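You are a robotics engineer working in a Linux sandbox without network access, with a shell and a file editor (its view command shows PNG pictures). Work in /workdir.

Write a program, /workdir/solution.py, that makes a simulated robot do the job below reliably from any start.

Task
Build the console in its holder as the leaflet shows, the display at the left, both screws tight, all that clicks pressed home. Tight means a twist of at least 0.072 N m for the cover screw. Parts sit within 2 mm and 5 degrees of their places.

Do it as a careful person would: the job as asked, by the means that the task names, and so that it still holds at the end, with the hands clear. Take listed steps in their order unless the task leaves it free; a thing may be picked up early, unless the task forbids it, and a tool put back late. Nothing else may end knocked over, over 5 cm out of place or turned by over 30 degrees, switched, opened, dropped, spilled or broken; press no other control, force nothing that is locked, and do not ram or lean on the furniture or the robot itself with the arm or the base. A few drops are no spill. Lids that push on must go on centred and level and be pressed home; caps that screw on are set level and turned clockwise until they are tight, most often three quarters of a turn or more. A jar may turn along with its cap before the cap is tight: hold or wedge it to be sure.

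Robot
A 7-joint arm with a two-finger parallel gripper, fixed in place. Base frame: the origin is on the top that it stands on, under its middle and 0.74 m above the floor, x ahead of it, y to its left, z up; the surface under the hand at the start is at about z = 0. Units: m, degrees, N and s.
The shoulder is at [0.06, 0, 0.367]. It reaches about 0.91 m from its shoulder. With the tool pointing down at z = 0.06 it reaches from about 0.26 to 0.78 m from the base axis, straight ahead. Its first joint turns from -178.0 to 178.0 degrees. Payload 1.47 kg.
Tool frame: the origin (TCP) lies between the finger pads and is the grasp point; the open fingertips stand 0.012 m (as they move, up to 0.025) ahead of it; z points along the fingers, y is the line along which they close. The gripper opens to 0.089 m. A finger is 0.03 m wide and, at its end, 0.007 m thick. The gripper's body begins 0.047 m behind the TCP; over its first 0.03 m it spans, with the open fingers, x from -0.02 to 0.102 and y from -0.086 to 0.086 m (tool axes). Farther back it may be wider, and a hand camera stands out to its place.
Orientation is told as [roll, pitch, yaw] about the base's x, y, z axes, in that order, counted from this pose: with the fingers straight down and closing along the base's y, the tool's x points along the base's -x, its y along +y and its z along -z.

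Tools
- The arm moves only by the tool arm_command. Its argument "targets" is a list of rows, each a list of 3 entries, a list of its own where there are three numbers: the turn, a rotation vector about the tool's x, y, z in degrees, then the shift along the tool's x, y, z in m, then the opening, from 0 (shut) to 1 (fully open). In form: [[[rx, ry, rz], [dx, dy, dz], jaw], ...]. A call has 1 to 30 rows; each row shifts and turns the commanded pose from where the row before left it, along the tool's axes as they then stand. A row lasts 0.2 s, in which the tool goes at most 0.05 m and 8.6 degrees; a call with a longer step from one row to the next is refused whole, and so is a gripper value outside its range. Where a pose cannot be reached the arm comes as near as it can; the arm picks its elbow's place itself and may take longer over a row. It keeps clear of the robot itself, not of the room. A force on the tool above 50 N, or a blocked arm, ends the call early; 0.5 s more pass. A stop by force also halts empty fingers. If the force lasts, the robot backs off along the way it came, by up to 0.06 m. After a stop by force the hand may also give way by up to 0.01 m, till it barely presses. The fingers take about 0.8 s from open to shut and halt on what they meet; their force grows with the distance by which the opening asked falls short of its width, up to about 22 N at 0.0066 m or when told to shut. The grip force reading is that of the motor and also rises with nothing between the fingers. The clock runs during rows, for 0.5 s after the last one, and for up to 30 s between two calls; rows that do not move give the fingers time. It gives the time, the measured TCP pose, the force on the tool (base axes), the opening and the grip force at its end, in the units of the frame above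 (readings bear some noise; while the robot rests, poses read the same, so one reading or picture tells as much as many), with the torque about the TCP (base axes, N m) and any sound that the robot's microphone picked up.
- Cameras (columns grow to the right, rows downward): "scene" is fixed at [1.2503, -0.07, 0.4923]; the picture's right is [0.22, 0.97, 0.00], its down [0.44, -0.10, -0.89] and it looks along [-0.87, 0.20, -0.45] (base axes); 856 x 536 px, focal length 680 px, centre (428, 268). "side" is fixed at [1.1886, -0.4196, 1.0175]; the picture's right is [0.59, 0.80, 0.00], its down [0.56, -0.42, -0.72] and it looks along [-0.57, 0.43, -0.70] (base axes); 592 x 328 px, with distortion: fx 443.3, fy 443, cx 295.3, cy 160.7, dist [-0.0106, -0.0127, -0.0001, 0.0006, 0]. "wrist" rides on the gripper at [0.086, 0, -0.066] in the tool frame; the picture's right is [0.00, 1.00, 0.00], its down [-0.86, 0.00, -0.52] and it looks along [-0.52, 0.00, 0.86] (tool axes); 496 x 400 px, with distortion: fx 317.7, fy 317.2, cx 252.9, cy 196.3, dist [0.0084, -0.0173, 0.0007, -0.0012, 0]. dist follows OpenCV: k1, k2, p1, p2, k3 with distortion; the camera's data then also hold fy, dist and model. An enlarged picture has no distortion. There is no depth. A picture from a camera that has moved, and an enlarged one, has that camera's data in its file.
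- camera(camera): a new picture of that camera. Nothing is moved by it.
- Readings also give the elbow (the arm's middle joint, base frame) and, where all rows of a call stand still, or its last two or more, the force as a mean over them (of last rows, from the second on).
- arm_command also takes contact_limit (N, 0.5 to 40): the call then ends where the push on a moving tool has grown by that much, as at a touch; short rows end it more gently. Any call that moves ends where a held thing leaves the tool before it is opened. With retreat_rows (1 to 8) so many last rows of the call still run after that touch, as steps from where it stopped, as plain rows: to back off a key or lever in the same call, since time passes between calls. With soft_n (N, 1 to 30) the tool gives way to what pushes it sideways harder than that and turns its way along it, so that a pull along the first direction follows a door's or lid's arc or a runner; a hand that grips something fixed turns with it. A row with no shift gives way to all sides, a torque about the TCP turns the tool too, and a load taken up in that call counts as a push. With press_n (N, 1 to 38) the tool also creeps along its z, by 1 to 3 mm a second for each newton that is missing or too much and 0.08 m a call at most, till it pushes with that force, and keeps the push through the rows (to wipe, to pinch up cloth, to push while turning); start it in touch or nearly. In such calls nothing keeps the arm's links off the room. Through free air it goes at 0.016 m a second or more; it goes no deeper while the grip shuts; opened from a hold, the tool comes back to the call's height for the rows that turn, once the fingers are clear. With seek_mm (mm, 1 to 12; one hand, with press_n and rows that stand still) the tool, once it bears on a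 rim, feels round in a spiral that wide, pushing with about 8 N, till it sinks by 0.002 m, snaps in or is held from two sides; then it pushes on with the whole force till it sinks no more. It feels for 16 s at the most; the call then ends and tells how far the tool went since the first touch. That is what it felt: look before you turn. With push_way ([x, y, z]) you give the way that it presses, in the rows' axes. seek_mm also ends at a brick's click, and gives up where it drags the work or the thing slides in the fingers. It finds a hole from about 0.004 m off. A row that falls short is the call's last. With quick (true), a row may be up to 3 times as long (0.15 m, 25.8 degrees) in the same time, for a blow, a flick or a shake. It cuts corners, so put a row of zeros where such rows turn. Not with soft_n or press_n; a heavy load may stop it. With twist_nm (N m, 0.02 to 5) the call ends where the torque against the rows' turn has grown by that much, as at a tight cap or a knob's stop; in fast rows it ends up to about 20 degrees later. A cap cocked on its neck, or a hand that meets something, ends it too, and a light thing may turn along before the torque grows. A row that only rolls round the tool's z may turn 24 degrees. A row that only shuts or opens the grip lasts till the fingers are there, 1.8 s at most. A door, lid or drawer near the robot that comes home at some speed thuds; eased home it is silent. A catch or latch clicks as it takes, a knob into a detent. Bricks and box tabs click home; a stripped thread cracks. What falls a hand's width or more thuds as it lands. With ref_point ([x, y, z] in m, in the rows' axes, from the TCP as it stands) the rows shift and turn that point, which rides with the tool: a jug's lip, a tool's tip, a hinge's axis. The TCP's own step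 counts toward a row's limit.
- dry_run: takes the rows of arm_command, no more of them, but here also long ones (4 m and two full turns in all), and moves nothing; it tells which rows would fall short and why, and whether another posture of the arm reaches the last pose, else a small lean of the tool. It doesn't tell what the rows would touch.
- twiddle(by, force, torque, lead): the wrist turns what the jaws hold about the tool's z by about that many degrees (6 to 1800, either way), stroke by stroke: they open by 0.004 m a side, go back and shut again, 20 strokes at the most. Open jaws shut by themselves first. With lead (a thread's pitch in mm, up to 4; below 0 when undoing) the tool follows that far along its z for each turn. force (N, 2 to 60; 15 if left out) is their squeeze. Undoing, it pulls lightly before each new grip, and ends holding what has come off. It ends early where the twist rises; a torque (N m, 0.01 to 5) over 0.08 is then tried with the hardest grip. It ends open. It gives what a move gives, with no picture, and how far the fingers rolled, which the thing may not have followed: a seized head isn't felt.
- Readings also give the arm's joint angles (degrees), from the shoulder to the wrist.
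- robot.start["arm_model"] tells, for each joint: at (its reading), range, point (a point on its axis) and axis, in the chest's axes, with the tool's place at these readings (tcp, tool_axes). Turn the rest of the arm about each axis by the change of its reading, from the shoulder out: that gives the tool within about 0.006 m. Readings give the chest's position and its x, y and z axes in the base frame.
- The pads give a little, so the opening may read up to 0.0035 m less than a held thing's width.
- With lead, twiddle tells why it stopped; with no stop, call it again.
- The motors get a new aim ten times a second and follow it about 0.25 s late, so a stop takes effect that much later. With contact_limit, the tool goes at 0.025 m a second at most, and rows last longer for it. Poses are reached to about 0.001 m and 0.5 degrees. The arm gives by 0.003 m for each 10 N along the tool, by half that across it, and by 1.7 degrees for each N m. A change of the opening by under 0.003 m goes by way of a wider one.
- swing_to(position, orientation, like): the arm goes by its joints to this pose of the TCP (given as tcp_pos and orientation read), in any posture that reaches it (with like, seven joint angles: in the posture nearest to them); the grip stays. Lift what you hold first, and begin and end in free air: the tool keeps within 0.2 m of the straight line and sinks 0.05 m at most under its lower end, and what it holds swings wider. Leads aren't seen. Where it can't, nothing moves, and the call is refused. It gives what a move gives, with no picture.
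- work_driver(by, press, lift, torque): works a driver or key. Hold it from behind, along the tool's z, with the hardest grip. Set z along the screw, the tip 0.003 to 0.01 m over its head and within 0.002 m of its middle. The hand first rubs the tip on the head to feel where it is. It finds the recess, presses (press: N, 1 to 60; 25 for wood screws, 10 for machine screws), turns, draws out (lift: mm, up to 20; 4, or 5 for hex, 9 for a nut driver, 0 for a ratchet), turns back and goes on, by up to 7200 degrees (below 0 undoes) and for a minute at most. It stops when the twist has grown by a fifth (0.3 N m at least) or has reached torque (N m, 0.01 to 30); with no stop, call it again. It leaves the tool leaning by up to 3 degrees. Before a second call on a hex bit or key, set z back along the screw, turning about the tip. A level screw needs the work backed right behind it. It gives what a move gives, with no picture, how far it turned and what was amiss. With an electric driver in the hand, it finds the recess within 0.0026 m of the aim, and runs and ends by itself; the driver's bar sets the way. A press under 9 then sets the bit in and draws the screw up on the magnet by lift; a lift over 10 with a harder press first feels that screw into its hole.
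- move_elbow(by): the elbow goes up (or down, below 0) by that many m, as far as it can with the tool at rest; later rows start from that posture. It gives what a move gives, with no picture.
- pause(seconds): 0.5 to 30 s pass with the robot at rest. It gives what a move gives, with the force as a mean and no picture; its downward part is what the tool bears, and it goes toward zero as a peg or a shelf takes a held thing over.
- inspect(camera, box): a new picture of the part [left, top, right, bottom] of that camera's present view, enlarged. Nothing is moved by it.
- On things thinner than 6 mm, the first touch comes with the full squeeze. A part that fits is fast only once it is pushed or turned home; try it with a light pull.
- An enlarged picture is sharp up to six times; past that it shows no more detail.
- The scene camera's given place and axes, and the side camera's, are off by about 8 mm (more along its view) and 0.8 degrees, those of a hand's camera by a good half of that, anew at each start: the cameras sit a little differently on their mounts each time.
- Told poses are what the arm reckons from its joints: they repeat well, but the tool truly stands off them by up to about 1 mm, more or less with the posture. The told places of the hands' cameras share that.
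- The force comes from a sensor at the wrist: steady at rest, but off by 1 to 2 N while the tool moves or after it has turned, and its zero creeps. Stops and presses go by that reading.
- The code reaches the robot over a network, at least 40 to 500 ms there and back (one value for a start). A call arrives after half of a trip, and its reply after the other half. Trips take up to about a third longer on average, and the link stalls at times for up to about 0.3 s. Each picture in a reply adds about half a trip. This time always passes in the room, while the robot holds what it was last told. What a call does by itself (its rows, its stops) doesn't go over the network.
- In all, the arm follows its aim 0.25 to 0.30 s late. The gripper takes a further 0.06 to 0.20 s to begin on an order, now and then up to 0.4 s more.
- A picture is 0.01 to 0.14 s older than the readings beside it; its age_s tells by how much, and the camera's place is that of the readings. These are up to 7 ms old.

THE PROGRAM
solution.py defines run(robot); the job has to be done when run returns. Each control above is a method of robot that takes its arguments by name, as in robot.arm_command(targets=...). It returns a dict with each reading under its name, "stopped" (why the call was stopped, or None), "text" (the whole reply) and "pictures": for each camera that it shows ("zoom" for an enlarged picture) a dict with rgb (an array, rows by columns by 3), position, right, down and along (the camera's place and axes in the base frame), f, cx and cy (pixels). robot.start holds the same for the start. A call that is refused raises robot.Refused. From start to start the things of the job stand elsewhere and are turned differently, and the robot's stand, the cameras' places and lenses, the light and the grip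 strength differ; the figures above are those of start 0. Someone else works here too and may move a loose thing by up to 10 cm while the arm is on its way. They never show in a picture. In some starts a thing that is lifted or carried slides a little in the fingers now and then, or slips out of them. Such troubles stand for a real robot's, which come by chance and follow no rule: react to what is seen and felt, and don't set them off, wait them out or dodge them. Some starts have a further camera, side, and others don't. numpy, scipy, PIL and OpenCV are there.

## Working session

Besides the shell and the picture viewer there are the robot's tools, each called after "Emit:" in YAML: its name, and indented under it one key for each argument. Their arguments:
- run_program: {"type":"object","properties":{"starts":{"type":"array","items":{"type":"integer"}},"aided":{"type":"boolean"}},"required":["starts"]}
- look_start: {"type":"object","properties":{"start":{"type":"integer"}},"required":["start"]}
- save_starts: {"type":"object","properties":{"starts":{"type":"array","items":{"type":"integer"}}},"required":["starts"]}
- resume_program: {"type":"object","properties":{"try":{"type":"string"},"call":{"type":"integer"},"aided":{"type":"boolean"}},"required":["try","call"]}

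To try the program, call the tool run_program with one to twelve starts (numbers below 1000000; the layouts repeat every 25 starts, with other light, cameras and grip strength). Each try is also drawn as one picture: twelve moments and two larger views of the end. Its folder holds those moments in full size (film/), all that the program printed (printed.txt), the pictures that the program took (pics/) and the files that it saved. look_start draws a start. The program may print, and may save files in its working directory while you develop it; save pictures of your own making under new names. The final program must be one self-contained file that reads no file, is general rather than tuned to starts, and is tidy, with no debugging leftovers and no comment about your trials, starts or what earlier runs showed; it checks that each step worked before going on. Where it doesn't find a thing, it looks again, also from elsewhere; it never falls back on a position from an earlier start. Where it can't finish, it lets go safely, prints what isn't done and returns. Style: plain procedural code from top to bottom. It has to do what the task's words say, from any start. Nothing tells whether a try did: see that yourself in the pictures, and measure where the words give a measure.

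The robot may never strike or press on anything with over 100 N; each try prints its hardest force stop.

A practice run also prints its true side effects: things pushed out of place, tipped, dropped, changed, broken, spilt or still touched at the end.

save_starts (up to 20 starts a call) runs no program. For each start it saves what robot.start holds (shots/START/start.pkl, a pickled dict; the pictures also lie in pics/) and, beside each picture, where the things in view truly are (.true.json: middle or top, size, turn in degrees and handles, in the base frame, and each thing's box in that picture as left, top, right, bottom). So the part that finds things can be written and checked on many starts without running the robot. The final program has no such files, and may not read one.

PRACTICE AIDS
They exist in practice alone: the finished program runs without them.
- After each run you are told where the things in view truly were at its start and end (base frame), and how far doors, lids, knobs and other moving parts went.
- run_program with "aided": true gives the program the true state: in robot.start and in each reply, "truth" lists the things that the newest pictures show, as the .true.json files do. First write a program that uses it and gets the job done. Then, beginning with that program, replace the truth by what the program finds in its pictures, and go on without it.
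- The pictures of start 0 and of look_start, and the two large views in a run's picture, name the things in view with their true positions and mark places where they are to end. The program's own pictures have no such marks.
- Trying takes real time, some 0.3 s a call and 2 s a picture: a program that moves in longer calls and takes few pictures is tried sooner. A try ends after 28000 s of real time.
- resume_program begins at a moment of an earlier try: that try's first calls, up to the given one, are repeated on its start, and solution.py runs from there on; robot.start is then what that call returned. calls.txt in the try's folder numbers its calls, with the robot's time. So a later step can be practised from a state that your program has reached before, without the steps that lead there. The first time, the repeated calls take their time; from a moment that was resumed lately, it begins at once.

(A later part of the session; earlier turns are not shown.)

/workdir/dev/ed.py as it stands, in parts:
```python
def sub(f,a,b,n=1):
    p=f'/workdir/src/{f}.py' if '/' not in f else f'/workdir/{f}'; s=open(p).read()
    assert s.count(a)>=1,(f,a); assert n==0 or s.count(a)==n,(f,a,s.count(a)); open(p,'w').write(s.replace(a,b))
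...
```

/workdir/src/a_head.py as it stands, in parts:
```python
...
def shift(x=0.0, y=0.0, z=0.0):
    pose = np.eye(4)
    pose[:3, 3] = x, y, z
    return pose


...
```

```bash
cd /workdir && cat src/i_build.py src/j_screw.py src/k_run.py
```

```text
# ---------------------------------------------------------------- fitting the parts

# For each part: what it goes onto, from how high, the push in newtons, whether it clicks, and
# how far along the console the hand keeps from its middle to stay clear of its neighbours.
FITTING = {
    "shell": ("holder", 22, 12, False, 0),
    "display board": ("shell", 24, 12, False, 0),
    "key board": ("shell", 24, 12, False, 0),
    "beeper": ("shell", 28, 10, True, -4),
    "green button": ("key board", 26, 13, True, 0),
    "yellow button": ("key board", 26, 13, True, 0),
    "red button": ("key board", 26, 13, True, 0),
    "cover": ("shell", 40, 12, False, 0),
    "left screw": ("cover", 22, 4, False, 0),
    "right screw": ("cover", 22, 4, False, 9),
    "window": ("cover", 22, 12, True, 0),
    "knob": ("cover", 22, 12, True, 0),
    "safety tag": ("cover", 22, 12, True, 0),
}
NUDGES = [(0, 0), (0, 0), (0.7, 0), (-0.7, 0), (0, 0.6), (0, -0.6)]


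def seat_of(rig, name):
    base = FITTING[name][0]
    if base == "holder":
        return rig["holder"]
    return rig["poses"][base] @ shift(*np.subtract(PARTS[name]["seat"], PARTS[base]["seat"]))


def fitting_grips(rig, name):
    """The grips with which a part can be put in its seat, each with its width and handicap.

    They are upright, but for those on a screw: that needs no push, and would not stand safely if it were set down.
    """
    place, _, width, height = PARTS[name]["grips"][0]
    seat, grips = seat_of(rig, name), []
    for yaw in (0, 180):
        grip = grip_pose(place + FITTING[name][4], yaw, width, height)
        if roll_of(seat @ grip) < 165 and gaps_to([(STAND, np.eye(4))], HAND_BODY, [seat @ grip])[0] > 15:
            grips.append((grip, width, (roll_of(seat @ grip) / 140) ** 3))
    for lean in LEANS[1:] if name.endswith("screw") else ():
        options = [(seat, grip_pose(0, yaw, width, height - 0.5, lean), width, 0) for yaw in range(0, 360, 15)]
        grips += [(grip, width, 0.3) for _, grip, _ in islice(workable(rig, name, options), 1)]
    return grips


def built_shapes(rig, *skipped):
    return [(HOLDER, rig["holder"])] + [(PARTS[name]["shape"], rig["poses"][name]) for name in rig["built"] if name not in skipped]


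def measure_built(rig, name, view, near, hiders=()):
    """Measures the holder or a fitted part anew, as the hand camera sees it from here."""
    places, shape = (rig, HOLDER) if name == "holder" else (rig["poses"], PARTS[name]["shape"])
    others = built_shapes(rig, name)[name == "holder":] + list(hiders)
    pose, share = refine(shape, places[name], [view], (0.7, 0.7, 0.01, 0.01, 0.01, 0.05), near, 1.0, others)
    if 0 < share < 0.8:
        moved = search(shape, [places[name]], view, (3, 3, 0), near, others, grain=0.3)[0]
        moved, better = refine(shape, moved, [view], (0.7, 0.7, 0.01, 0.01, 0.01, 0.05), near, 0.7, others)
        pose, share = (moved, better) if better > share + 0.08 else (pose, share)
    if share > FITS:
        places[name] = pose


def offer(rig, name, nudge):
    """Lines the held part up over its seat and pushes it in. Gives how far it stands proud, and whether it clicked."""
    base, height, wanted = FITTING[name][:3]
    size, seat = PARTS[name]["size"], seat_of(rig, name)
    view = look(rig, np.r_[corners(size, seat, 12), corners(size, shift(z=height) @ seat, 3)])
    check_grip(rig, view)
    measure_built(rig, base, view, seat, [(PARTS[name]["shape"], rig["tool"] @ rig["held"])])
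    goal = seat_of(rig, name) @ shift(*nudge) @ inverse(rig["held"])
    move(rig, [shift(z=height - 4) @ goal], settle=1)
    reached, clicked = push(rig, shift(z=-5) @ goal, wanted)
    return reached - goal[2, 3], clicked


def press_home(rig, name):
    """Presses on a part's top with the shut fingers; tells whether it is home."""
    top = seat_of(rig, name) @ shift(z=PARTS[name]["size"][2] + tip_reach(0))
    goal = min((top @ turn(z=yaw) @ DOWN for yaw in (90, -90)), key=roll_of)
    set_fingers(rig, 0)
    if not travel(rig, shift(z=12) @ goal):
        return False
    reached, clicked = push(rig, shift(z=-5) @ goal, 22)
    move(rig, [shift(z=STAND_OFF) @ goal], step=15.0)
    return clicked or abs(reached - goal[2, 3]) < 1.0


def looks_seated(rig, name):
    """Measures the part that was just let go, from two sides; tells whether it lies in its seat."""
    seat, period = seat_of(rig, name), PARTS[name]["period"]
    views = [close_view(rig, name, seat, 8)]
    for aside in asides(rig, rig["aim"])[:1]:
        move(rig, [aside])
        views.append(close_view(rig, name, seat, 8))
    spread = 1, 1, 2, 0.01, 0.01, 1 if period else 0.01
    pose, share = refine(PARTS[name]["shape"], rig["poses"][name], views, spread, others=[(HOLDER, rig["holder"])])
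    rig["poses"][name] = pose
    return share > FITS - 0.1 and length((pose - seat)[:3, 3]) < 1.8


def put_in(rig, name):
    """Puts the held part in its seat; tells whether it sits there."""
    _, height, _, clicks, _ = FITTING[name]
    if not carry(rig, shift(z=height) @ seat_of(rig, name)):
        return False
    for nudge in NUDGES:
        proud, clicked = offer(rig, name, nudge)
        if clicked or proud < (2.5 if clicks else 1.0):
            release(rig, shift(z=0 if clicks else proud) @ seat_of(rig, name), 5)
            return clicked or (press_home(rig, name) if clicks else looks_seated(rig, name))
        above = shift(z=height) @ seat_of(rig, name) @ inverse(rig["held"])
        move(rig, [above], step=8.0)
        if not still_held(rig):
            return False
        swing(rig, above)
    put_aside(rig)
    return False


def put_aside(rig):
    """Sets the held part down on a free spot of the table."""
    name, pose = rig["holding"], rig["tool"] @ rig["held"]
    goals = [spot @ turn(z=yaw_of(pose) - bearing_of(pose)) for spot in free_spots(rig, name, pose)]
    goals = [goal for goal in goals if gaps_to(obstacles(rig, name)[1:], part_points(name), [goal]).min() > 10]
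    options = [(goal, inverse(rig["held"]), rig["width"], 0.1 * rank) for rank, goal in enumerate(goals[:20])]
    set_down(rig, next(workable(rig, name, options), [rig["poses"][name]])[0])


def fetch(rig, name, grips):
    """Takes a part with one of the wanted grips, moving it to a free spot first if it lies too far or too close for them."""
    for _ in range(8):
        locate(rig, name)
        option = next(workable(rig, name, ways_to_take(name, rig["poses"][name], grips)), None)
        if option is None:
            relocate(rig, name, resting_places(rig, name, grips))
        elif take(rig, name, *option):
            return
    raise RuntimeError(f"the {name} could not be picked up")


def fit_part(rig, name):
    for _ in range(4):
        fetch(rig, name, fitting_grips(rig, name))
        if put_in(rig, name):
            rig["built"].append(name)
            return
    raise RuntimeError(f"the {name} would not go into its seat")


# ---------------------------------------------------------------- the screwdriver
# It is taken steeply from behind and then tipped on the table till it points along the fingers.

STEEP = 58.0
FROM_BEHIND = shift(-70, 0, 26.3) @ turn(z=180) @ DOWN @ turn(y=STEEP)
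STROKE = 270.0
LONG_STROKES = 6
BIT_PUSH = 8.0
TIGHT = 0.12
SCREW_HEIGHT = 17.5


def driver_tip(rig):
    """Where the driver's tip is, in the tool's frame."""
    return (rig["held"] @ DRIVER_TIP)[:3, 3]


def slant_of(rig):
    """The angle by which the driver's tip stands off the tool's axis, toward the camera."""
    return np.degrees(np.arctan2(*driver_tip(rig)[[0, 2]]))


def measure_driver(rig, swivel):
    """Measures how the driver sits in the hand; tells whether it was seen well."""
    shape, tip = driver_shape(), rig["tool"] @ rig["held"] @ DRIVER_TIP
    views = [look(rig, corners((33 + 6 * swivel, 33, 206), tip, 8)), look(rig, corners((20 + 6 * swivel, 20, 40), tip, 10))]
    fits = []
    for tilt in np.arange(-swivel, swivel + 0.1, 0.75):
        pose = rig["tool"] @ turn(y=tilt) @ rig["held"] @ DRIVER_TIP
        pose = search(shape, [pose], views[0], (3, 3, 2 + swivel), pose)[0]
        for reach in (2, 0.8):
            pose, share = refine(shape, pose, views, (2, 1, 2, 1, 2, 0.01), pose @ shift(z=165), reach)
        fits.append((pose, share))
    pose, share = max(fits, key=lambda fit: fit[1])
    if share > 0.6:
        rig["held"] = inverse(rig["tool"]) @ pose @ inverse(DRIVER_TIP)
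    return share > 0.6 or (swivel < 9 and measure_driver(rig, 9))


def tipping_pose(rig, site, slant):
    """The tool's pose, turned as the site is, with the driver at this slant and its tip on the site."""
    return site @ shift(*-apply(turn(y=slant), (0, 0, length(driver_tip(rig)))))


def tipping_site(rig, lean, slants, near):
    """A spot on the table, and a way to lean the hand, where there is room to tip the driver through these slants."""
    things, hand = obstacles(rig, "driver"), hand_points(33 + FINGER_ROOM)
    for spot in free_spots(rig, "driver", near):
        for yaw in (0, 30, -30, 60, -60, 90, -90, 120, -120, 150, -150, 180):
            site = spot @ turn(z=180 + yaw) @ DOWN @ turn(y=lean)
            tools = [tipping_pose(rig, site, slant) for slant in slants]
            drivers = [site @ turn(y=slant) @ turn(x=180) @ inverse(DRIVER_TIP) for slant in slants]
            if all(in_reach(tool, 25) and cv2.pointPolygonTest(rig["table"], tuple(tool[:2, 3]), True) > 45 for tool in tools):
                if min(gaps_to(things[1:], hand, tools).min(), gaps_to(things[1:], part_points("driver"), drivers).min()) > 20:
                    if all(attainable(rig, tool, hand, things) for tool in tools):
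                        return site
    raise RuntimeError("there is no room on the table to turn the screwdriver")


def tip_driver(rig, lean, slant, near):
    """Sets the driver's tip on the table and lowers the hand round it, so that it swivels between the fingers."""
    site = tipping_site(rig, lean, (slant_of(rig), slant), near)
    if not carry(rig, shift(z=25) @ tipping_pose(rig, site, slant_of(rig)) @ rig["held"]):
        return False
    measure_driver(rig, 3)
    first = slant_of(rig)
    move(rig, [shift(z=10) @ tipping_pose(rig, site, first)])
    touch(rig, shift(z=-3) @ tipping_pose(rig, site, first), 2.0)
    move(rig, [shift(z=-1) @ tipping_pose(rig, site, angle) for angle in np.linspace(first, slant, 9)], step=6.0)
    rig["held"] = turn(y=slant - first) @ rig["held"]
    return still_held(rig)


def line_up_driver(rig):
    """Swivels the driver till its tip lies on the tool's axis; tells whether it does."""
    if not tip_driver(rig, -42, 4, rig["tool"]):
        return False
    for _ in range(4):
        measure_driver(rig, 2.25)
        tip = driver_tip(rig)
        if tip[0] < 0:
            break
        move(rig, [rig["aim"] @ shift(tip[0] + 1.5, 0, tip[2] - length(tip))], step=5.0)
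        rig["held"] = turn(y=-slant_of(rig)) @ rig["held"]
    return still_held(rig)


def lay_driver_down(rig, near):
    if tip_driver(rig, STEEP, 23.0, near):
        tip = rig["tool"] @ rig["held"] @ DRIVER_TIP
        release(rig, upright(*tip[:2, 3], 0, yaw_of(rig["tool"])) @ shift(-DRIVER_TIP[0, 3]), 14)


def over_screw(rig, name, roll, height, centring=1.2):
    """The tool's pose with the driver's tip this high over the head of the loose screw.

    The hand circles round the tip, but keeps a little nearer to the screw, which draws the tip toward the tool's axis.
    """
    head, tip = seat_of(rig, name) @ shift(z=SCREW_HEIGHT + height), driver_tip(rig)
    tip[:2] *= max(0.0, 1 - centring / (length(tip[:2]) + 1e-9))
    return upright(*head[:3, 3], bearing_of(head) + roll + 180) @ DOWN @ shift(*-tip)


def tip_height(rig, name):
    return rig["tool"][2, 3] - over_screw(rig, name, 0, 0)[2, 3]


def roll_through(rig, poses):
    reply = note(rig, rig["robot"].arm_command(targets=rows_through(rig["aim"], poses, 0)))
    rig["aim"] = rig["tool"] if reply["stopped"] else poses[-1]


def drive(rig, name, roll, angle):
    """Turns the bit clockwise from this roll while pushing on it; gives the twist that it then bears."""
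    height = tip_height(rig, name)
    turned = np.r_[0, np.linspace(2, angle - 2, int(angle / 12) + 2), angle, angle]
    poses = [bearing_down(rig, over_screw(rig, name, roll - part, height - part / 450), BIT_PUSH) for part in turned]
    roll_through(rig, poses)
    return rig["reply"]["wrist_torque"][2]


def stroke(rig, name, careful):
    """Sets the bit into the screw, turns it as far as the wrist goes or till it is tight, and lifts the bit out.

    Gives the twist that was reached.
    """
    roll, twist, tare = STROKE / 2, 0.0, rig["reply"]["wrist_torque"][2]
    touch(rig, shift(z=-9 - tip_height(rig, name)) @ rig["aim"], 2.0, 1.0)
    swing(rig, over_screw(rig, name, roll, tip_height(rig, name)))
    while roll > -STROKE / 2 - 25 * (twist > 0.035) and twist < TIGHT and still_held(rig):
        angle = 6.0 if twist > 0.035 else min(18.0 if careful else 90.0 if roll > 100 else 180.0, roll + STROKE / 2)
        twist = drive(rig, name, roll, angle) - tare
        roll -= angle
    height = tip_height(rig, name)
    for _ in range(8):
        if rig["reply"]["wrist_torque"][2] - tare > 0.025:
            roll += 1.0
            move(rig, [bearing_down(rig, over_screw(rig, name, roll, height), 4)], settle=1)
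    move(rig, [over_screw(rig, name, roll, height), over_screw(rig, name, roll, height + 7)], step=4.0, settle=1)
    roll_through(rig, [rig["aim"] @ turn(z=-part) for part in np.linspace(0, STROKE / 2 - roll, 15)[1:]])
    return twist


def tighten(rig, name):
    """Runs a screw down with the driver till it bears the twist; tells whether it does."""
    if not carry(rig, over_screw(rig, name, STROKE / 2, 12) @ rig["held"]):
        return False
    for _ in range(18):
        if not measure_driver(rig, 1.5) or length(driver_tip(rig) - [0, 0, 174]) > 18:
            return False
        seat = seat_of(rig, name)
        measure_built(rig, "cover", look(rig, corners((50, 50, 18), seat)), seat, [(PARTS["driver"]["shape"], rig["tool"] @ rig["held"])])
        move(rig, [over_screw(rig, name, STROKE / 2, min(3.0, tip_height(rig, name)), centring=0)], settle=1)
        twist = stroke(rig, name, rig["strokes"][name] >= LONG_STROKES)
        rig["strokes"][name] += 1
        if twist >= TIGHT or not still_held(rig):
            return twist >= TIGHT
        swing(rig, rig["aim"], postures(rig, rig["aim"])[0])
    raise RuntimeError(f"the {name} does not get tight")


def put_driver_back(rig, home):
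    for _ in range(5):
        locate(rig, "driver")
        if relocate(rig, "driver", [home, *(home @ shift(x, y) for x in (15, 30) for y in (0, 15, -15))]):
            return
    raise RuntimeError("the screwdriver could not be put back")


def tighten_screws(rig):
    locate(rig, "driver")
    home, loose = rig["poses"]["driver"], ["left screw", "right screw"]
    for _ in range(4):
        fetch(rig, "driver", [(FROM_BEHIND, 33, 0)])
        if line_up_driver(rig):
            while loose and still_held(rig) and tighten(rig, loose[0]):
                loose.pop(0)
        if still_held(rig):
            lay_driver_down(rig, home)
        if not loose:
            put_driver_back(rig, home)
            return
    raise RuntimeError("the screws could not be tightened")


# ---------------------------------------------------------------- the job

STEPS = ["shell", "display board", "key board", "beeper", "green button", "yellow button", "red button", "cover",
         "left screw", "right screw", "tightening the screws", "window", "knob", "safety tag"]


def new_rig(robot):
    rig = {"robot": robot, "model": robot.start["arm_model"], "wrist": make_view(robot.start["pictures"]["wrist"]),
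           "opening": WIDE_OPEN, "holding": None, "held": None, "finger sights": [], "table": np.zeros((0, 2)),
           "fixtures": {}, "poses": {}, "last seen": {}, "misses": [], "built": [],
           "strokes": {"left screw": 0, "right screw": 0}}
    note(rig, robot.start)
    rig.update(aim=rig["tool"], mount=inverse(rig["tool"]) @ rig["wrist"]["told"])
    return rig


def stand_clear(rig):
    """Sets down what the hand still holds, and lifts the hand away."""
    if still_held(rig):
        if rig["holding"] == "driver" and driver_tip(rig)[2] > 150:
            lay_driver_down(rig, rig["tool"])
        else:
            put_aside(rig)
    rise(rig)


def run(robot):
    rig, steps = new_rig(robot), list(STEPS)
    try:
        survey(rig)
        while steps:
            if steps[0] in PARTS:
                fit_part(rig, steps[0])
            else:
                tighten_screws(rig)
            steps.pop(0)
        print("The console is built.")
    except (RuntimeError, robot.Refused) as trouble:
        print(f"Stopped because {trouble}. Not done: {', '.join(steps)}.")
    try:
        stand_clear(rig)
    except (RuntimeError, robot.Refused) as trouble:
        print(f"The hand could not stand clear: {trouble}.")
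```

```bash
cd /workdir && cat src/b_shape.py src/c_parts.py; cat dev/h1.py dev/mk.py dev/ed.py; nproc; free -g
```

```text
# ---------------------------------------------------------------- shapes
# A shape is a list of items: edges that show in a picture ("edge"), round posts whose
# flanks show ("post"), and convex solids that hide what is behind them ("solid").

def line(a, b, gap=1.5):
    a, b = np.array(a, float), np.array(b, float)
    count = max(2, int(round(length(b - a) / gap)))
    points = a + np.outer((np.arange(count) + 0.5) / count, b - a)
    return [("edge", points, np.tile((b - a) / length(b - a), (count, 1)))]


def rectangle(x, y, z, long, wide, gap=1.5):
    corners = [(x + i * long / 2, y + j * wide / 2, z) for i, j in ((-1, -1), (1, -1), (1, 1), (-1, 1))]
    return sum((line(corners[i - 1], corners[i], gap) for i in range(4)), [])


def circle(x, y, z, radius, count=32):
    angle = (np.arange(count) + 0.5) * 2 * np.pi / count
    cos, sin = np.cos(angle), np.sin(angle)
    return [("edge", np.c_[x + radius * cos, y + radius * sin, z + 0 * cos], np.c_[-sin, cos, 0 * cos])]


def solid_box(x, y, low, high, long, wide):
    limits = [x + long / 2, y + wide / 2, high, long / 2 - x, wide / 2 - y, -low]
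    return [("solid", np.r_[np.eye(3), -np.eye(3)], np.array(limits, float))]


def solid_round(x, y, low, high, radius):
    angle = np.arange(20) * np.pi / 10
    normals = np.r_[np.c_[np.cos(angle), np.sin(angle), 0 * angle], [[0, 0, 1], [0, 0, -1]]]
    return [("solid", normals, np.r_[normals[:20] @ [x, y, 0] + 0.987 * radius, high, -low])]


def block(x, y, low, high, long, wide, gap=1.5):
    items = rectangle(x, y, low, long, wide, gap) + rectangle(x, y, high, long, wide, gap)
    for i, j in ((-1, -1), (1, -1), (1, 1), (-1, 1)):
        items += line((x + i * long / 2, y + j * wide / 2, low), (x + i * long / 2, y + j * wide / 2, high), gap)
    return items + solid_box(x, y, low, high, long, wide)


def post(x, y, low, high, radius, count=8):
    heights = low + (high - low) * (np.arange(count) + 0.5) / count
    rings = np.array([(x, y, z, radius) for z in heights], float)
    return [("post", rings, np.array([0.0, 0.0, 1.0]))] + solid_round(x, y, low, high, radius)


def placed(shape, pose):
    """The same shape, taken to a pose."""
    items = []
    for kind, first, second in shape:
        if kind == "solid":
            items.append((kind, first @ pose[:3, :3].T, second + first @ pose[:3, :3].T @ pose[:3, 3]))
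        else:
            items.append((kind, np.c_[apply(pose, first[:, :3]), first[:, 3:]], second @ pose[:3, :3].T))
    return items

# ---------------------------------------------------------------- the parts and the hand

def frame_walls(low, high, long, wide, thick):
    items = []
    for side in (-1, 1):
        items += solid_box(side * (long - thick) / 2, 0, low, high, thick, wide)
        items += solid_box(0, side * (wide - thick) / 2, low, high, long, thick)
    return items


def holder_shape():
    items = rectangle(0, 0, 0, 270.9, 52.9) + rectangle(0, 0, 3.7, 270.9, 52.9) + rectangle(0, 0, 5.8, 274.9, 56.9)
    items += rectangle(0, 0, 0, 280.9, 62.9) + rectangle(0, 0, 5.8, 280.9, 62.9)
    return items + frame_walls(0, 3.7, 280.9, 62.9, 5) + frame_walls(0, 5.8, 280.9, 62.9, 3)


def shell_shape():
    items = rectangle(0, 0, 0, 270, 52) + rectangle(0, 0, 11.7, 270, 52) + rectangle(0, 0, 13.2, 264, 46)
    items += solid_box(0, 0, 0, 3, 270, 52) + frame_walls(0, 11.7, 270, 52, 3) + frame_walls(0, 13.2, 267, 49, 1.5)
    for x in (-124, 124):
        items += block(x, 0, 3, 25.5, 12, 24, 1) + circle(x, 0, 25.5, 3.1, 20)
    for x in (-108, -28, -11, 82):
        items += rectangle(x, 0, 6, 7.8, 38, 1) + post(x, 13, 6, 11, 2) + circle(x, 13, 13, 1.1, 12)
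    return items + circle(102, 0, 8, 8.6, 48) + circle(102, 0, 8, 7.35, 48)


def board_shape(long, *holes):
    items = rectangle(0, 0, 1.6, long, 40) + rectangle(0, 0, 0, long, 40) + solid_box(0, 0, 0, 1.6, long, 40)
    return items + sum((circle(x, 13, 1.6, 2.55, 20) for x in holes), [])


def key_board_shape():
    items = board_shape(104, -47, 46) + block(32, 0, 1.6, 13, 13.9, 13.9) + post(32, 0, 13, 31.7, 3, 12)
    for x in (-36, -15, 6):
        items += block(x, 0, 1.6, 7.9, 11.8, 11.8) + post(x, 0, 7.9, 12.5, 2.55, 5) + circle(x, 0, 7.9, 2.55, 16)
    return items + circle(32, 0, 33.2, 1.8, 12)


def cover_shape():
    items = block(0, 0, 0, 20, 276.6, 58.6) + rectangle(-68, 0, 20, 66, 27.8) + circle(68, 0, 20, 4.5, 24)
    for x in (0, 21, 42):
        items += circle(x, 0, 20, 7.85)
    items += circle(-124, 0, 20, 3.1, 24) + circle(124, 0, 20, 3.1, 24) + solid_round(101, 0, 20, 25, 11.95)
    return items + circle(101, 0, 20, 11.95, 48) + circle(101, 0, 25, 11.95, 48) + circle(101, 0, 25, 10.25, 48)


def turned_shape(radius, shoulder, *rings):
    """A round part: a cylinder up to its shoulder, and further rings as (radius, height)."""
    items = post(0, 0, 0, shoulder, radius, 12) + circle(0, 0, 0, radius, 40) + circle(0, 0, shoulder, radius, 40)
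    return items + sum((circle(0, 0, z, r, int(8 + 3 * r)) + solid_round(0, 0, 0, z, r) for r, z in rings), [])


def screw_shape():
    items = post(0, 0, 0.5, 13.3, 2.5, 12) + circle(0, 0, 0.5, 2.5, 20) + post(0, 0, 13.3, 16.5, 4.5, 3)
    return items + sum((circle(0, 0, z, r) for r, z in ((4.5, 13.3), (4.5, 16.5), (3.64, 17.5), (2.86, 17.5))), [])


def window_shape():
    return block(0, 0, 3.2, 9.9, 71.4, 33.6) + rectangle(0, 0, 0, 64.4, 26.6)


def leaflet_shape():
    """The leaflet's edges and ruling; its frame lies in the middle of its foot."""
    items = rectangle(0, 151, 0, 420, 302, 6)
    for y in (9, 94, 179, 264):
        items += line((-200, y, 0), (200, y, 0), 14)
    for x, low in ((-100, 9), (0, 94), (100, 94)):
        items += line((x, low, 0), (x, 264, 0), 14)
    return placed(items, shift(z=2) @ turn(x=60))


def driver_shape():
    """The screwdriver, standing on its tip."""
    items = post(0, 0, 5, 16, 3, 10) + post(0, 0, 16, 103.3, 3, 24) + circle(0, 0, 16, 3, 16)
    for low, high, radius in ((109, 114, 13.2), (120, 127, 12.3), (148, 164, 15.9), (164, 196, 16.1)):
        items += post(0, 0, low, high, radius, (high - low) * 2 // 3)
    items += solid_round(0, 0, 104, 205, 11) + circle(0, 0, 103.3, 3, 12)
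    return items + circle(0, 0, 127.9, 12.3, 48) + circle(0, 0, 189.5, 16.1, 48)


def tip_reach(opening):
    """How far the fingertips stand ahead of the TCP; the fingers swing on arcs."""
    return np.sqrt(55 ** 2 - (opening / 2 - 9) ** 2) - 29.2


def finger_solids(opening):
    tip, items = tip_reach(opening), []
    for side in (-1, 1):
        items += solid_box(0, side * (opening / 2 + 3.5), tip - 45, tip, 33, 7.6)
        items += solid_box(0, side * (opening / 2 + 10), tip - 45, tip - 10, 19, 7)
        items += solid_box(0, side * (opening / 2 + 26), -60, tip - 37, 46, 48)
    return items


def open_fingers_shape():
    items = []
    for side in (-1, 1):
        items += line((16, side * 51.19, 8), (16, side * 51.19, 0), 0.7)
        items += line((15.3, side * 47.2, 11.75), (15.3, side * 50.4, 11.75), 0.3)
        items += line((11, side * 44.45, 12.5), (-11, side * 44.45, 12.5), 1)
        items += line((-14.93, side * 44.45, 7), (-14.93, side * 44.45, -15), 1)
        items += line((9, side * 57.39, -1), (9, side * 57.39, -18), 1)
    return items


POLE = solid_round(-110, 160, 100, 1200, 45)
STAND = (solid_box(-16, 43, 68, 100, 308, 346) + solid_round(0, 0, 0, 68, 113) + solid_round(60, 0, 100, 112, 64)
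         + solid_round(60, 0, 100, 300, 50) + solid_round(60, 0, 280, 460, 95) + POLE)
HOLDER = holder_shape()
HOLDER_FLOOR = 8.0
HOLDER_BULK = solid_box(0, 0, -HOLDER_FLOOR, 2, 308, 83) + solid_box(0, 0, 0, 6, 281, 63)
LEAFLET = leaflet_shape()
LEAFLET_BULK = placed(solid_box(0, 151, -40, 2, 420, 306), turn(x=60)) + solid_box(0, 97, 0, 6, 420, 194) + solid_box(
    0, 165, 0, 200, 420, 60)
WALL = [("solid", np.array([[0.0, -1.0, 0.0]]), np.array([-195.0]))]
FLUTED_KNOB = turned_shape(11.7, 14.8, (11.2, 15.6))
DRIVER_TIP = shift(101, 0, 3.4) @ turn(y=-85.8)


def part(shape, size, colour, period, seat, *grips):
    """size: the box round it. period: the turn after which it is the same again (0: it is round).

    seat: its place in the shell. A grip: its place along x, the turn of the hand (None: any), its width,
    and the height of the fingertips. The first grip is the one to fit it with; the others serve to move it.
    """
    return dict(shape=shape, size=size, colour=colour, period=period, seat=seat, grips=grips)


def button(colour, x):
    shape = turned_shape(7, 17.6, (6.2, 19.8), (4, 20.7))
    return part(shape, (14, 14, 21), colour, 0, (x, 0, 15), (0, None, 14, 8))


PARTS = {
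    "cover": part(cover_shape(), (277, 59, 25), "grey", 360, (0, 0, 9), *[(x, 0, 58.6, 6) for x in (0, -35, 35, -70, 70)]),
    "shell": part(shell_shape(), (270, 52, 26), "grey", 360, (0, 0, 0), (0, 0, 52, 7),
                  *[(x, 0, 52, 2) for x in (0, -35, 35, -70, 70)]),
    "driver": part(placed(driver_shape(), DRIVER_TIP), (214, 33, 32), "handle", 360, None,
                   (-52, 0, 32, 8), (22, 0, 6, 2), (40, 0, 6, 2)),
    "screw block": part(block(0, 0, 0, 14, 60, 24), (60, 24, 14), "blue", 180, None),
    "display board": part(board_shape(90, -40, 40) + block(0, 0, 1.6, 16.6, 59.8, 23.8), (90, 40, 17), "green", 360,
                          (-68, 0, 6), (0, 0, 24, 8), (0, 90, 60, 6)),
    "key board": part(key_board_shape(), (104, 40, 33), "green", 360, (36, 0, 6), (-4.5, 0, 12, 3), (32, None, 6, 17)),
    "safety tag": part(turned_shape(9, 7.4) + block(0, 0, 7.4, 23, 18.2, 5.8), (19, 19, 23), "red", 180,
                       (101, 0, 29.5), (0, 0, 6, 10), (0, 90, 18, 10), (0, None, 18, 1.5)),
    "red button": button("red", 42),
    "yellow button": button("yellow", 21),
    "green button": button("green", 0),
    "knob": part(FLUTED_KNOB, (24, 24, 16), "grey", 0, (68, 0, 29.5), (0, None, 23.5, 6)),
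    "beeper": part(turned_shape(6.5, 15.1, (1.2, 15.8)), (13, 13, 16), "dark", 0, (102, 0, 3), (0, None, 13, 9)),
    "left screw": part(screw_shape(), (9, 9, 18), "busy", 0, (-124, 0, 19.8), (0, None, 9, 13)),
    "right screw": part(screw_shape(), (9, 9, 18), "busy", 0, (124, 0, 19.8), (0, None, 9, 13)),
    "window": part(window_shape(), (72, 34, 10), "hazy", 180, (-68, 0, 25.5), (0, 0, 34, 4.2), (0, 90, 71.5, 3)),
}



# ---- dev harness
import pickle, time, traceback, base64, zlib
np.set_printoptions(precision=1,suppress=True,linewidth=200)
LOG=[]; STACK=[]; CALLS=[0]; NOW=[0.0]; TRACE=[]; RIGS={}
def say(*a):
    TRACE.append('%4d %6.1f '%(CALLS[0],NOW[0])+'  '*len(STACK)+' '.join(str(x) for x in a))
def short(x):
    if isinstance(x,np.ndarray) and x.shape==(4,4):
        return '<%.1f %.1f %.1f y%.1f t%.1f>'%(*x[:3,3],yaw_of(x),min(tilt_of(x),tilt_of(x@DOWN)))
    if isinstance(x,(float,np.floating)): return '%.3g'%x if abs(x)<10 else '%.1f'%x
    if isinstance(x,(tuple,list)): return '('+' '.join(short(y) for y in x[:5])+')'
    if isinstance(x,dict) or callable(x) or hasattr(x,'__next__'): return ''
    return str(x)
def keep(rig,v,tag):
    LOG.append(dict({k:v[k] for k in('f','centre','pose','tool','told')},png=cv2.imencode('.png',v['rgb'])[1],tag=tag,width=rig['width'],mount=rig['mount'],fits=[])); v['log']=LOG[-1]; v['n']=len(LOG)-1
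_look=look
def look(rig,points=None):
    v=_look(rig,points)
    if 'panorama' not in STACK: keep(rig,v,'/'.join(s[:9] for s in STACK[-2:])+':'+str(CALLS[0]))
    return v
_pan=panorama
def panorama(rig):
    STACK.append('panorama'); v=_pan(rig); STACK.pop(); keep(rig,v,'pan'); say('panorama',len(LOG)-1); return v
_refine=refine
def refine(shape,pose,views,*a,**k):
    r=_refine(shape,pose,views,*a,**k)
    if not set(STACK)&{'spot_parts','calibrate_mount','find_leaflet'}:
        n=next((n for n in PARTS if PARTS[n]['shape'] is shape),'holder' if shape is HOLDER else shape)
        for v in views:
            if 'log' in v: v['log']['fits']=[f for f in v['log']['fits'] if not(f[0] is n or (isinstance(n,str) and f[0]==n))]+[(n,r[0])]
        if 'measure_driver' not in STACK: say('refine',n if isinstance(n,str) else '',[v.get('n') for v in views],'%.2f'%r[1],to_six(inverse(pose)@r[0]).round(2).tolist())
    return r
def traced(name,extra=None):
    f=globals()[name]
    def g(*a,**k):
        at=len(TRACE); say(name,*[short(x) for x in a]); STACK.append(name)
        try: r=f(*a,**k)
        finally: STACK.pop()
        tail='-> '+short(r)+(' '+extra(a[0]) if extra else '')
        if len(TRACE)==at+1: TRACE[-1]+=' '+tail
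        else: say(name,tail)
        return r
    globals()[name]=g
FORCE=lambda rig:'F%s w%.1f'%(force(rig),rig['width'])
for n in 'survey holder_bearing calibrate_mount find_leaflet polish_mount travel approach relocate set_down put_in offer press_home looks_seated put_aside fetch tip_driver line_up_driver lay_driver_down put_driver_back plan_move stands_proud tipping_site'.split():
    if n in globals(): traced(n)
for n in 'take release lower push'.split(): traced(n,FORCE)
traced('check_grip',lambda rig:str(to_six(rig['held'])))
traced('measure_driver',lambda rig:str(driver_tip(rig)))
traced('drive',lambda rig:FORCE(rig)+' z%.1f'%rig['tool'][2,3])
traced('stroke')
_spot=spot_parts
def spot_parts(rig,views):
    had=set(rig['poses']); STACK.append('spot_parts'); _spot(rig,views); STACK.pop()
    for n in rig['poses']:
        if n not in had: say('spotted',n,short(rig['poses'][n]))
    for v in views: v['log']['fits']=list(rig['poses'].items())
    say('unknown:',[n for n in PARTS if n not in rig['poses']])
_travel=travel
def travel(rig,goal,*a):
    state=dict({k:v for k,v in rig.items() if k not in('robot','reply','finger sights','wrist')},reply={'joint angles':rig['reply']['joint angles']}); state=pickle.dumps((state,goal)); c=CALLS[0]
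    ok=_travel(rig,goal,*a)
    if not ok: RIGS[-c]=state; say('!travel failed',-c,rig['reply']['joint angles'],short(rig['tool']))
    return ok
def marked(name):
    f=globals()[name]
    def g(rig,*a):
        RIGS[CALLS[0]]=pickle.dumps((name,a,{k:v for k,v in rig.items() if k not in('robot','reply','finger sights','wrist')},{k:v for k,v in rig['wrist'].items() if k in('f','centre','told')}))
        return f(rig,*a)
    globals()[name]=g; traced(name)
for n in('fit_part','tighten_screws','tighten'): marked(n)
class Spy:
    def __init__(s,r): s.r=r; s.start=r.start; s.Refused=r.Refused
    def __getattr__(s,k):
        def f(**a):
            CALLS[0]+=1
            try: r=getattr(s.r,k)(**a)
            except s.Refused as e: say('!REFUSED',k,str(e)[:200]); raise
            NOW[0]=r.get('time',NOW[0])
            if r.get('stopped') and 'contact_limit' not in a: say('!STOP',k,r['stopped'][:160])
            for l in r['text'].splitlines():
                if l.startswith('heard'): say('!'+l[:100] if 'snap' not in l else l[:60])
            return r
        return f
_run=run
def run(robot):
    t=time.process_time()
    try: _run(Spy(robot))
    except Exception: traceback.print_exc()
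    print('calls',CALLS[0],'time %.0f cpu %.0f'%(NOW[0],time.process_time()-t),'odd',sum('!' in l for l in TRACE))
    pickle.dump(LOG,open('log.pkl','wb')); pickle.dump(RIGS,open('rigs.pkl','wb')); open('trace.txt','w').write('\n'.join(TRACE)+'\n')
"""mk.py            -> solution.py with harness
mk.py RUN CALL   -> resume harness
mk.py final"""
import sys,glob,pickle,base64,zlib
s=''.join(open(f).read() for f in sorted(glob.glob('/workdir/src/[a-z]_*.py')))
if sys.argv[1:]!=['final']: s+=open('/workdir/dev/h1.py').read()
if len(sys.argv)>2:
    R=pickle.load(open(glob.glob(f'/workdir/runs/{sys.argv[1]}*')[0]+'/rigs.pkl','rb')); c=int(sys.argv[2])
    s+=f'''
_nm,_a,_rig,_w=pickle.loads(zlib.decompress(base64.b64decode({base64.b64encode(zlib.compress(R[c]))!r})))
CALLS[0]={c}
def new_rig(robot):
    rig=dict(_rig,robot=robot,wrist=dict(_w,rgb=np.zeros((400,496,3),np.uint8))); rig['finger sights']=[0]; note(rig,robot.start if 'tcp_pos' in robot.start else robot.pause(seconds=0.5))
    rig['fixtures']['wall']=(WALL,rig['fixtures']['wall'][1])
    return rig
def survey(rig): pass
STEPS=STEPS[STEPS.index(_a[0]) if _nm=='fit_part' else 10:]
'''
    if len(sys.argv)>3: s+=f'STEPS=STEPS[:{sys.argv[3]}]\n'
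open('/workdir/solution.py','w').write(s)
def sub(f,a,b,n=1):
    p=f'/workdir/src/{f}.py' if '/' not in f else f'/workdir/{f}'; s=open(p).read()
    assert s.count(a)>=1,(f,a); assert n==0 or s.count(a)==n,(f,a,s.count(a)); open(p,'w').write(s.replace(a,b))
def redef(f,name,text):
    import re
    p=f'/workdir/src/{f}.py' if '/' not in f else f'/workdir/{f}'; s=open(p).read()
    m=re.search(rf'^def {name}\(.*?(?=^\S|\Z)',s.replace(f'def {name}(',f'def {name}(',1),re.S|re.M)
    i=s.index(f'def {name}('); m=re.search(r'^\S',s[i+4:].split('\n',1)[1],re.M); j=len(s) if m is None else i+4+len(s[i+4:].split('\n',1)[0])+1+m.start()
    open(p,'w').write(s[:i]+(text.strip('\n')+'\n\n\n' if text.strip() else '')+s[j:])
2
               total        used        free      shared  buff/cache   available
Mem:               3           0           3           0           0           3
Swap:              0           0           0
```

```bash
cd /workdir && cat dev/d3.py dev/d2.py; ls runs | tail -30
```

```text
"""kinematic smoke test of the whole job: d3.py LAYOUTS"""
import sys; BB=sys.argv[1:]; sys.argv=['x']
exec(open('/workdir/dev/d2.py').read())
import os, traceback
class Refused(Exception): pass
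class Fake:
    Refused=Refused
    def __init__(s,st): s.start=st; s.q=np.array(st['joint angles']); s.m={'model':st['arm_model']}; r={}; note(r,st); s.T=r['tool']; s.w=88.9; s.obj=0; s.t=0; s.turned=0
    def rep(s,stop=None):
        if stop: OUT.append('STOP '+'/'.join(STACK[-3:]))
        return {'tcp_pos':s.T[:3,3]/1000,'orientation':Rotation.from_matrix((s.T@DOWN)[:3,:3]).as_euler('xyz',degrees=True),'width':s.w/1000,'stopped':stop,'joint angles':s.q.round(1).tolist(),'force':[0,0,0],'wrist_torque':[0,0,max(0,s.turned-2200)*.006],'text':'','time':s.t}
    def arm_command(s,targets,**k):
        assert 1<=len(targets)<=30,len(targets)
        for r,d,j in targets:
            if length(d)>.05 or length(r)>(24 if length(r[:2])<.3 else 8.6): raise Refused(f'long row {r} {d}')
            T=s.T@shift(*1000*np.array(d))@turn(*r); q=posture(s.m,T,s.q); s.t+=.2
            if q is None: return s.rep('falls short')
            s.T,s.q,s.w=T,q,max(j*88.9,s.obj)
            if 'stroke' in STACK and (r[2]>0 or r[2]>-2): s.turned+=r[2]
            if s.w>s.obj+1: s.obj=0
        return s.rep()
    def swing_to(s,position,orientation,like):
        T=shift(*1000*np.array(position)); T[:3,:3]=Rotation.from_euler('xyz',orientation,degrees=True).as_matrix(); T=T@DOWN; q=posture(s.m,T,like)
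        if q is None: q=np.array(like)
        s.T,s.q=T,q; s.t+=2; return s.rep()
def look(rig,points=None): return {'hiders':[],'pose':rig['tool']@rig['mount']}
def refine(shape,pose,*a,**k): return pose,.9
def search(shape,poses,*a,**k): return poses[len(poses)//2],.9
def match(name,guess,*a,**k): return guess,.9
def measure_driver(rig,s): return True
def push(rig,goal,w): move(rig,[shift(z=5)@goal]); return goal[2,3]+5,True
def locate(rig,name):
    if name not in rig['poses']: OUT.append('lost '+name); rig['poses'][name]=rig['last seen'][name]
_take=take
def take(rig,name,pose,grip,width):
    def sf(rig,o): F.obj=width if o==0 else 0; _sf(rig,o)
    global set_fingers; _sf=set_fingers; set_fingers=sf
    try: return _take(rig,name,pose,grip,width)
    finally: set_fingers=_sf
_tighten=tighten
def tighten(rig,name): F.turned=0; return _tighten(rig,name)
def survey(rig):
    w=world(S%25); rig.update(w); P=rig['poses']; H=rig['holder']; rng=np.random.default_rng(S)
    P.setdefault('driver',H@upright(270,205,-8,180)); P['screw block']=H@shift(345,35,-8)
    for n in('left screw','right screw'): P.setdefault(n,H@shift(362,35,0))
    if 'TOPPLE' in os.environ: topple(rig,rng)
    travel(rig,vantage(bearing_of(H),*OVERVIEWS[0][1:]))
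_h=open('/workdir/dev/h1.py').read()
_h=_h[:_h.index('def keep(')]+_h[_h.index('def traced('):_h.index('_spot=')]+_h[_h.index('_travel='):_h.index('class Spy')]
exec(_h)
for S in map(int,BB):
    OUT=[]; TRACE.clear(); RIGS.clear(); F=Fake(pickle.load(open(f'/workdir/shots/{S%25}/start.pkl','rb'))); _p=print; print=lambda *a:OUT.append(a[0][:70])
    try: run(F)
    except Exception: traceback.print_exc()
    print=_p; print(S,'%.0f'%F.t,sum('!' in l for l in TRACE),OUT[:3],OUT[-1:] if len(OUT)>3 else '',flush=True)
    os.makedirs(f'/workdir/runs/fake_{S}',exist_ok=True); open(f'/workdir/runs/fake_{S}/trace.txt','w').write('\n'.join(TRACE)); pickle.dump(RIGS,open(f'/workdir/runs/fake_{S}/rigs.pkl','wb'))
"""offline planner test on all layouts"""
import sys; AA=sys.argv[1:]; sys.argv=['x']; __name__='t'
exec(open('/workdir/dev/d1.py').read())
def world(s):
    st=pickle.load(open(f'/workdir/shots/{s}/start.pkl','rb')); T=truth(s); P={}
    v=make_view(st['pictures']['scene']); H=blue_frame(v)
    # correct the scene camera by the true boxes
    import json; tj=json.load(open(f'/workdir/shots/{s}/pics/000_scene.true.json'))
    for n,Q in T:
        P['left screw' if n=='screw' and 'left screw' not in P else 'right screw' if n=='screw' else n]=Q
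    c=v['light']; R,G,B=c[...,0],c[...,1],c[...,2]
    m=((G>1.6*B)&(R>1.6*B)&(R<1.4*G)&(R>120)); Y=on_level(v,np.argwhere(m)[:,::-1],11); d=length(Y[:,:2]-P['yellow button'][:2,3]); 
    off=np.zeros(2)
    if d.min()<60: q=Y[d.argmin()]; off=P['yellow button'][:2,3]-np.median(Y[length(Y-q)<45,:2],0)
    H=shift(*off)@H
    if H[:2,1]@H[:2,3]<0: H=H@turn(z=180)
    L=P.pop('console leaflet',None)
    if L is not None and H[:3,0]@L[:3,0]<0: H=H@turn(z=180)
    L=L@shift(0,-96.5) if L is not None else H@shift(0,300,-8)
    for n in('left screw','right screw'):
        if n in P and P[n][2,3]>5 and 'screw block' not in P: P['screw block']=P[n]@shift(17,0,-8)
    tab=apply(H,[(-550,-230,0),(480,-230,0),(480,450,0),(-550,450,0)])[:,:2].astype(np.float32)
    return dict(model=st['arm_model'],holder=H,poses=P,table=tab,fixtures={'leaflet':(LEAFLET_BULK,L),'wall':(WALL,L),'holder':(HOLDER_BULK,H)},built=[])
for s in map(int,AA):
    rig=world(s); out=[]; t0=time.process_time()
    for n in STEPS:
        if n not in PARTS: n='driver'
        if n not in rig['poses']:
            out.append(f'(no {n})')
            if n!='driver': rig['poses'][n]=seat_of(rig,n)
            continue
        gr=[(FROM_BEHIND,33,0)] if n=='driver' else fitting_grips(rig,n); f=lambda p:ways_to_take(n,p,gr)
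        o=next(workable(rig,n,f(rig['poses'][n])),None)
        if o and n.endswith('screw') and tilt_of(o[1]@DOWN)>1: out.append(f'[{n} {tilt_of(o[1]@DOWN):.0f}]')
        if not o:
            try:
                (p,g,w),goal=plan_move(rig,n,resting_places(rig,n,gr)); out.append(f'{n} r{length(p[:2,3]-[60,0]):.0f} l{np.degrees(np.arcsin((p@g)[2,0])):.0f} w{w}')
            except RuntimeError as e: out.append(f'!!{n} r{length(rig["poses"][n][:2,3]-[60,0]):.0f} g{len(f(np.eye(4)))}')
        if n=='driver':
            rig['held']=inverse(FROM_BEHIND)
            try: tipping_site(rig,-42,(25,4),rig['poses'][n]); tipping_site(rig,58,(0,23),rig['poses'][n])
            except RuntimeError: out.append('!!site')
        else: rig['poses'][n]=seat_of(rig,n)
    print(s,'%.0fs'%(time.process_time()-t0),'; '.join(out),flush=True)
025_start4
026_start0
026_start10
026_start12
026_start15
026_start22
026_start34
026_start4
026_start5
027_start12
027_start3
027_start6
028_start12
028_start2
028_start3
028_start6
029_start6
030_start0
030_start10
030_start15
030_start23
030_start4
030_start5
030_start6
030_start9
031_start0
032_start0
033_start0
fake_0
fake_9
```

```bash
cd /workdir && for r in 030_start4 030_start6 030_start5 029_start6 028_start2 028_start3; do echo == $r; grep -n -A14 'line_up_driver' runs/$r/trace.txt | grep -E 'measure_driver|line_up' | head -8; done
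```

```text
== 030_start4
5027: 408  478.9   line_up_driver 
5031- 415  490.3       measure_driver  3 -> True [ 71.2   0.  157.1]
5033- 420  498.9     measure_driver  2.25 -> True [ 17.8  -0.6 173.8]
5034- 423  501.5     measure_driver  2.25 -> True [ -5.3  -0.3 174.5]
5035: 425  501.5   line_up_driver -> True
5038- 431  510.7     measure_driver  1.5 -> True [ -5.2  -0.4 174.4]
== 030_start6
4982: 330  396.9   line_up_driver 
4988- 335  406.8       measure_driver  3 -> True [ 71.1  -0.6 157.2]
4990- 340  415.5     measure_driver  2.25 -> True [ 19.5   1.7 174.7]
4991- 343  418.3     measure_driver  2.25 -> True [ -2.8   1.  177.1]
4992: 345  418.3   line_up_driver -> True
4995- 350  427.6     measure_driver  1.5 -> True [ -5.9   0.7 175.7]
== 030_start5
4999: 378  566.4   line_up_driver 
5003- 383  579.2       measure_driver  3 -> True [ 71.7  -1.8 158.4]
5005- 388  589.4     measure_driver  2.25 -> True [ 20.3  -0.7 174.9]
5006- 391  593.3     measure_driver  2.25 -> True [ -6.4  -0.3 177.5]
5007: 393  593.3   line_up_driver -> True
5010- 400  607.8     measure_driver  1.5 -> True [ -5.9  -0.3 175.7]
== 029_start6
== 028_start2
4976: 352  486.7   line_up_driver 
== 028_start3
4975: 346  504.6   line_up_driver 
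4979- 352  515.6       measure_driver  3 -> True [ 72.1   0.4 157.3]
4981- 357  525.3     measure_driver  2.25 -> True [ 19.2  -0.3 172.9]
4982- 360  528.7     measure_driver  2.25 -> True [ -0.   -0.  174.1]
4983: 362  528.7   line_up_driver -> True
4986- 366  538.5     measure_driver  1.5 -> True [  6.6  -0.3 173.3]grep: runs/029_start6/trace.txt: No such file or directory
```

```bash
cd /workdir && for r in 030_start4 030_start6 030_start5 028_start3; do echo == $r; grep -E 'measure_driver' runs/$r/trace.txt | sed 's/.*True//' | tr '\n' ' '; echo; done; sed -n 4975,4990p runs/028_start3/trace.txt; ls runs/028_start3
```

```text
== 030_start4
 [ 71.2   0.  157.1]  [ 17.8  -0.6 173.8]  [ -5.3  -0.3 174.5]  [ -5.2  -0.4 174.4]  [ -1.3  -0.4 174.6]  [ -1.1  -0.3 174.8]  [ -1.1  -0.4 174.7]  [ -0.3  -0.4 173.8]  [ -0.2  -0.3 173.4]  [ -0.5  -0.4 174.1] 
== 030_start6
 [ 71.1  -0.6 157.2]  [ 19.5   1.7 174.7]  [ -2.8   1.  177.1]  [ -5.9   0.7 175.7]  [ -2.8  -0.2 172.8]  [ -0.7  -0.3 174.3]  [ -0.3  -0.4 174.7]  [ -0.3  -0.5 175. ]  [ -0.6  -0.4 174.7]  [ -0.6  -0.4 174.6] 
== 030_start5
 [ 71.7  -1.8 158.4]  [ 20.3  -0.7 174.9]  [ -6.4  -0.3 177.5]  [ -5.9  -0.3 175.7]  [ -2.1  -0.8 173.4]  [ -0.9  -0.6 173.6]  [ -1.1  -0.6 173.7]  [ -0.7  -0.5 173.5]  [ -0.7  -0.9 169.7]  [ -0.6  -0.9 169.3] 
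== 028_start3
 [ 72.1   0.4 157.3]  [ 19.2  -0.3 172.9]  [ -0.   -0.  174.1]  [  6.6  -0.3 173.3]  [  0.4  -0.6 170.6]  [  0.4  -0.6 169.7] 
 346  504.6   line_up_driver 
 346  504.6     tip_driver  -42 4 <472.4 37.4 26.5 y-32.6 t58.1>
 346  504.6       tipping_site  -42 (24.1 4) <472.4 37.4 26.5 y-32.6 t58.1> -> <527.4 49.1 0.0 y-54.0 t42.0>
 346  504.6       travel  <558.7 6.1 189.6 y-54.0 t42.0> -> True
 352  515.6       measure_driver  3 -> True [ 72.1   0.4 157.3]
 357  525.3     tip_driver -> True
 357  525.3     measure_driver  2.25 -> True [ 19.2  -0.3 172.9]
 360  528.7     measure_driver  2.25 -> True [ -0.   -0.  174.1]
 362  528.7   line_up_driver -> True
 362  528.7   tighten  left screw
 362  528.7     travel  <385.9 -32.5 230.2 y129.3 t0.0> -> True
 366  538.5     measure_driver  1.5 -> True [  6.6  -0.3 173.3]
 369  538.5     refine cover [81] 0.93 [0.72, -0.0, 0.0, 0.0, -0.0, 0.06]
 370  541.6     stroke  left screw False
 372  544.4       drive  left screw 135.0 90.0 -> -0.01 F[-1.7 -2.6  3.3] w31.5 z214.6
 373  547.6       drive  left screw 45.0 180.0 -> 0.01 F[1.4 3.  9. ] w31.5 z214.3
calls.txt
film
film.png
log.pkl
pics
printed.txt
rigs.pkl
solution.py
trace.txt
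```

```bash
cd /workdir && grep -A16 '^def line_up_driver' runs/028_start3/solution.py
```

```text
def line_up_driver(rig):
    """Swivels the driver till its tip lies on the tool's axis; tells whether it does."""
    if not tip_driver(rig, -42, 4, rig["tool"]):
        return False
    for _ in range(4):
        measure_driver(rig, 2.25)
        tip = driver_tip(rig)
        if tip[0] < 1.5:
            break
        move(rig, [rig["aim"] @ shift(tip[0] - 0.7, 0, tip[2] - length(tip))], step=5.0)
        rig["held"] = turn(y=-slant_of(rig)) @ rig["held"]
    return still_held(rig)


def lay_driver_down(rig, near):
    if tip_driver(rig, STEEP, 23.0, near):
        tip = rig["tool"] @ rig["held"] @ DRIVER_TIP
```

```bash
cd /workdir && python - <<'E'
exec(open('/workdir/dev/ed.py').read())
sub('j_screw','if tip[0] < 0:','if tip[0] < 3.5:')
sub('j_screw','shift(tip[0] + 1.5, 0,','shift(tip[0] - 1.5, 0,')
E
export OMP_NUM_THREADS=1 OPENBLAS_NUM_THREADS=1; time (seq 0 24 | xargs -P2 -n13 python dev/d3.py | sort -n)
```

```text
0 703 0 ['The console is built.'] 
1 688 0 ['The console is built.'] 
2 554 0 ['Stopped because the hand has no room to move the driver. Not done: tig'] 
3 633 0 ['The console is built.'] 
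4 215 7 ['STOP take/approach/travel', 'STOP take/approach/travel', 'STOP take/approach/travel'] ['Stopped because the driver could not be picked up. Not done: tightenin']
5 635 0 ['The console is built.'] 
6 636 0 ['The console is built.'] 
7 605 0 ['STOP fit_part/put_in/travel', 'Stopped because the hand has no room to move the driver. Not done: tig'] 
8 178 8 ['STOP take/approach/travel', 'STOP take/approach/travel', 'STOP take/approach/travel'] ['Stopped because the right screw could not be picked up. Not done: righ']
9 655 0 ['STOP relocate/set_down/travel', 'The console is built.'] 
10 192 8 ['Stopped because the right screw could not be picked up. Not done: righ'] 
11 165 6 ['Stopped because the arm found no way to carry the driver. Not done: ti', 'The hand could not stand clear: the arm found no way to carry the driv'] 
12 611 0 ['The console is built.'] 
13 684 0 ['The console is built.'] 
14 129 0 ['Stopped because the hand has no room to move the right screw. Not done'] 
15 193 0 ['STOP tighten_screws/fetch/take', 'lost driver', 'STOP tighten_screws/fetch/take'] ['Stopped because the driver could not be picked up. Not done: tightenin']
16 109 8 ['STOP take/approach/travel', 'STOP take/approach/travel', 'STOP take/approach/travel'] ['Stopped because the green button could not be picked up. Not done: gre']
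17 91 8 ['STOP fit_part/put_in/travel', 'STOP take/approach/travel', 'STOP take/approach/travel'] ['Stopped because the yellow button could not be picked up. Not done: ye']
18 615 3 ['STOP fit_part/put_in/travel', 'STOP fit_part/put_in/travel', 'STOP fit_part/put_in/travel'] ['Stopped because the arm found no way to carry the driver. Not done: ti']
19 671 0 ['STOP relocate/set_down/travel', 'The console is built.'] 
20 655 0 ['The console is built.'] 
21 621 0 ['The console is built.'] 
22 647 0 ['The console is built.'] 
23 643 0 ['The console is built.'] 
24 580 0 ['STOP relocate/set_down/travel', 'STOP fetch/take/approach', 'STOP fit_part/put_in/travel'] ['Stopped because the hand has no room to move the driver. Not done: tig']
real	3m31.090s
user	6m4.212s
sys	0m1.135s
```

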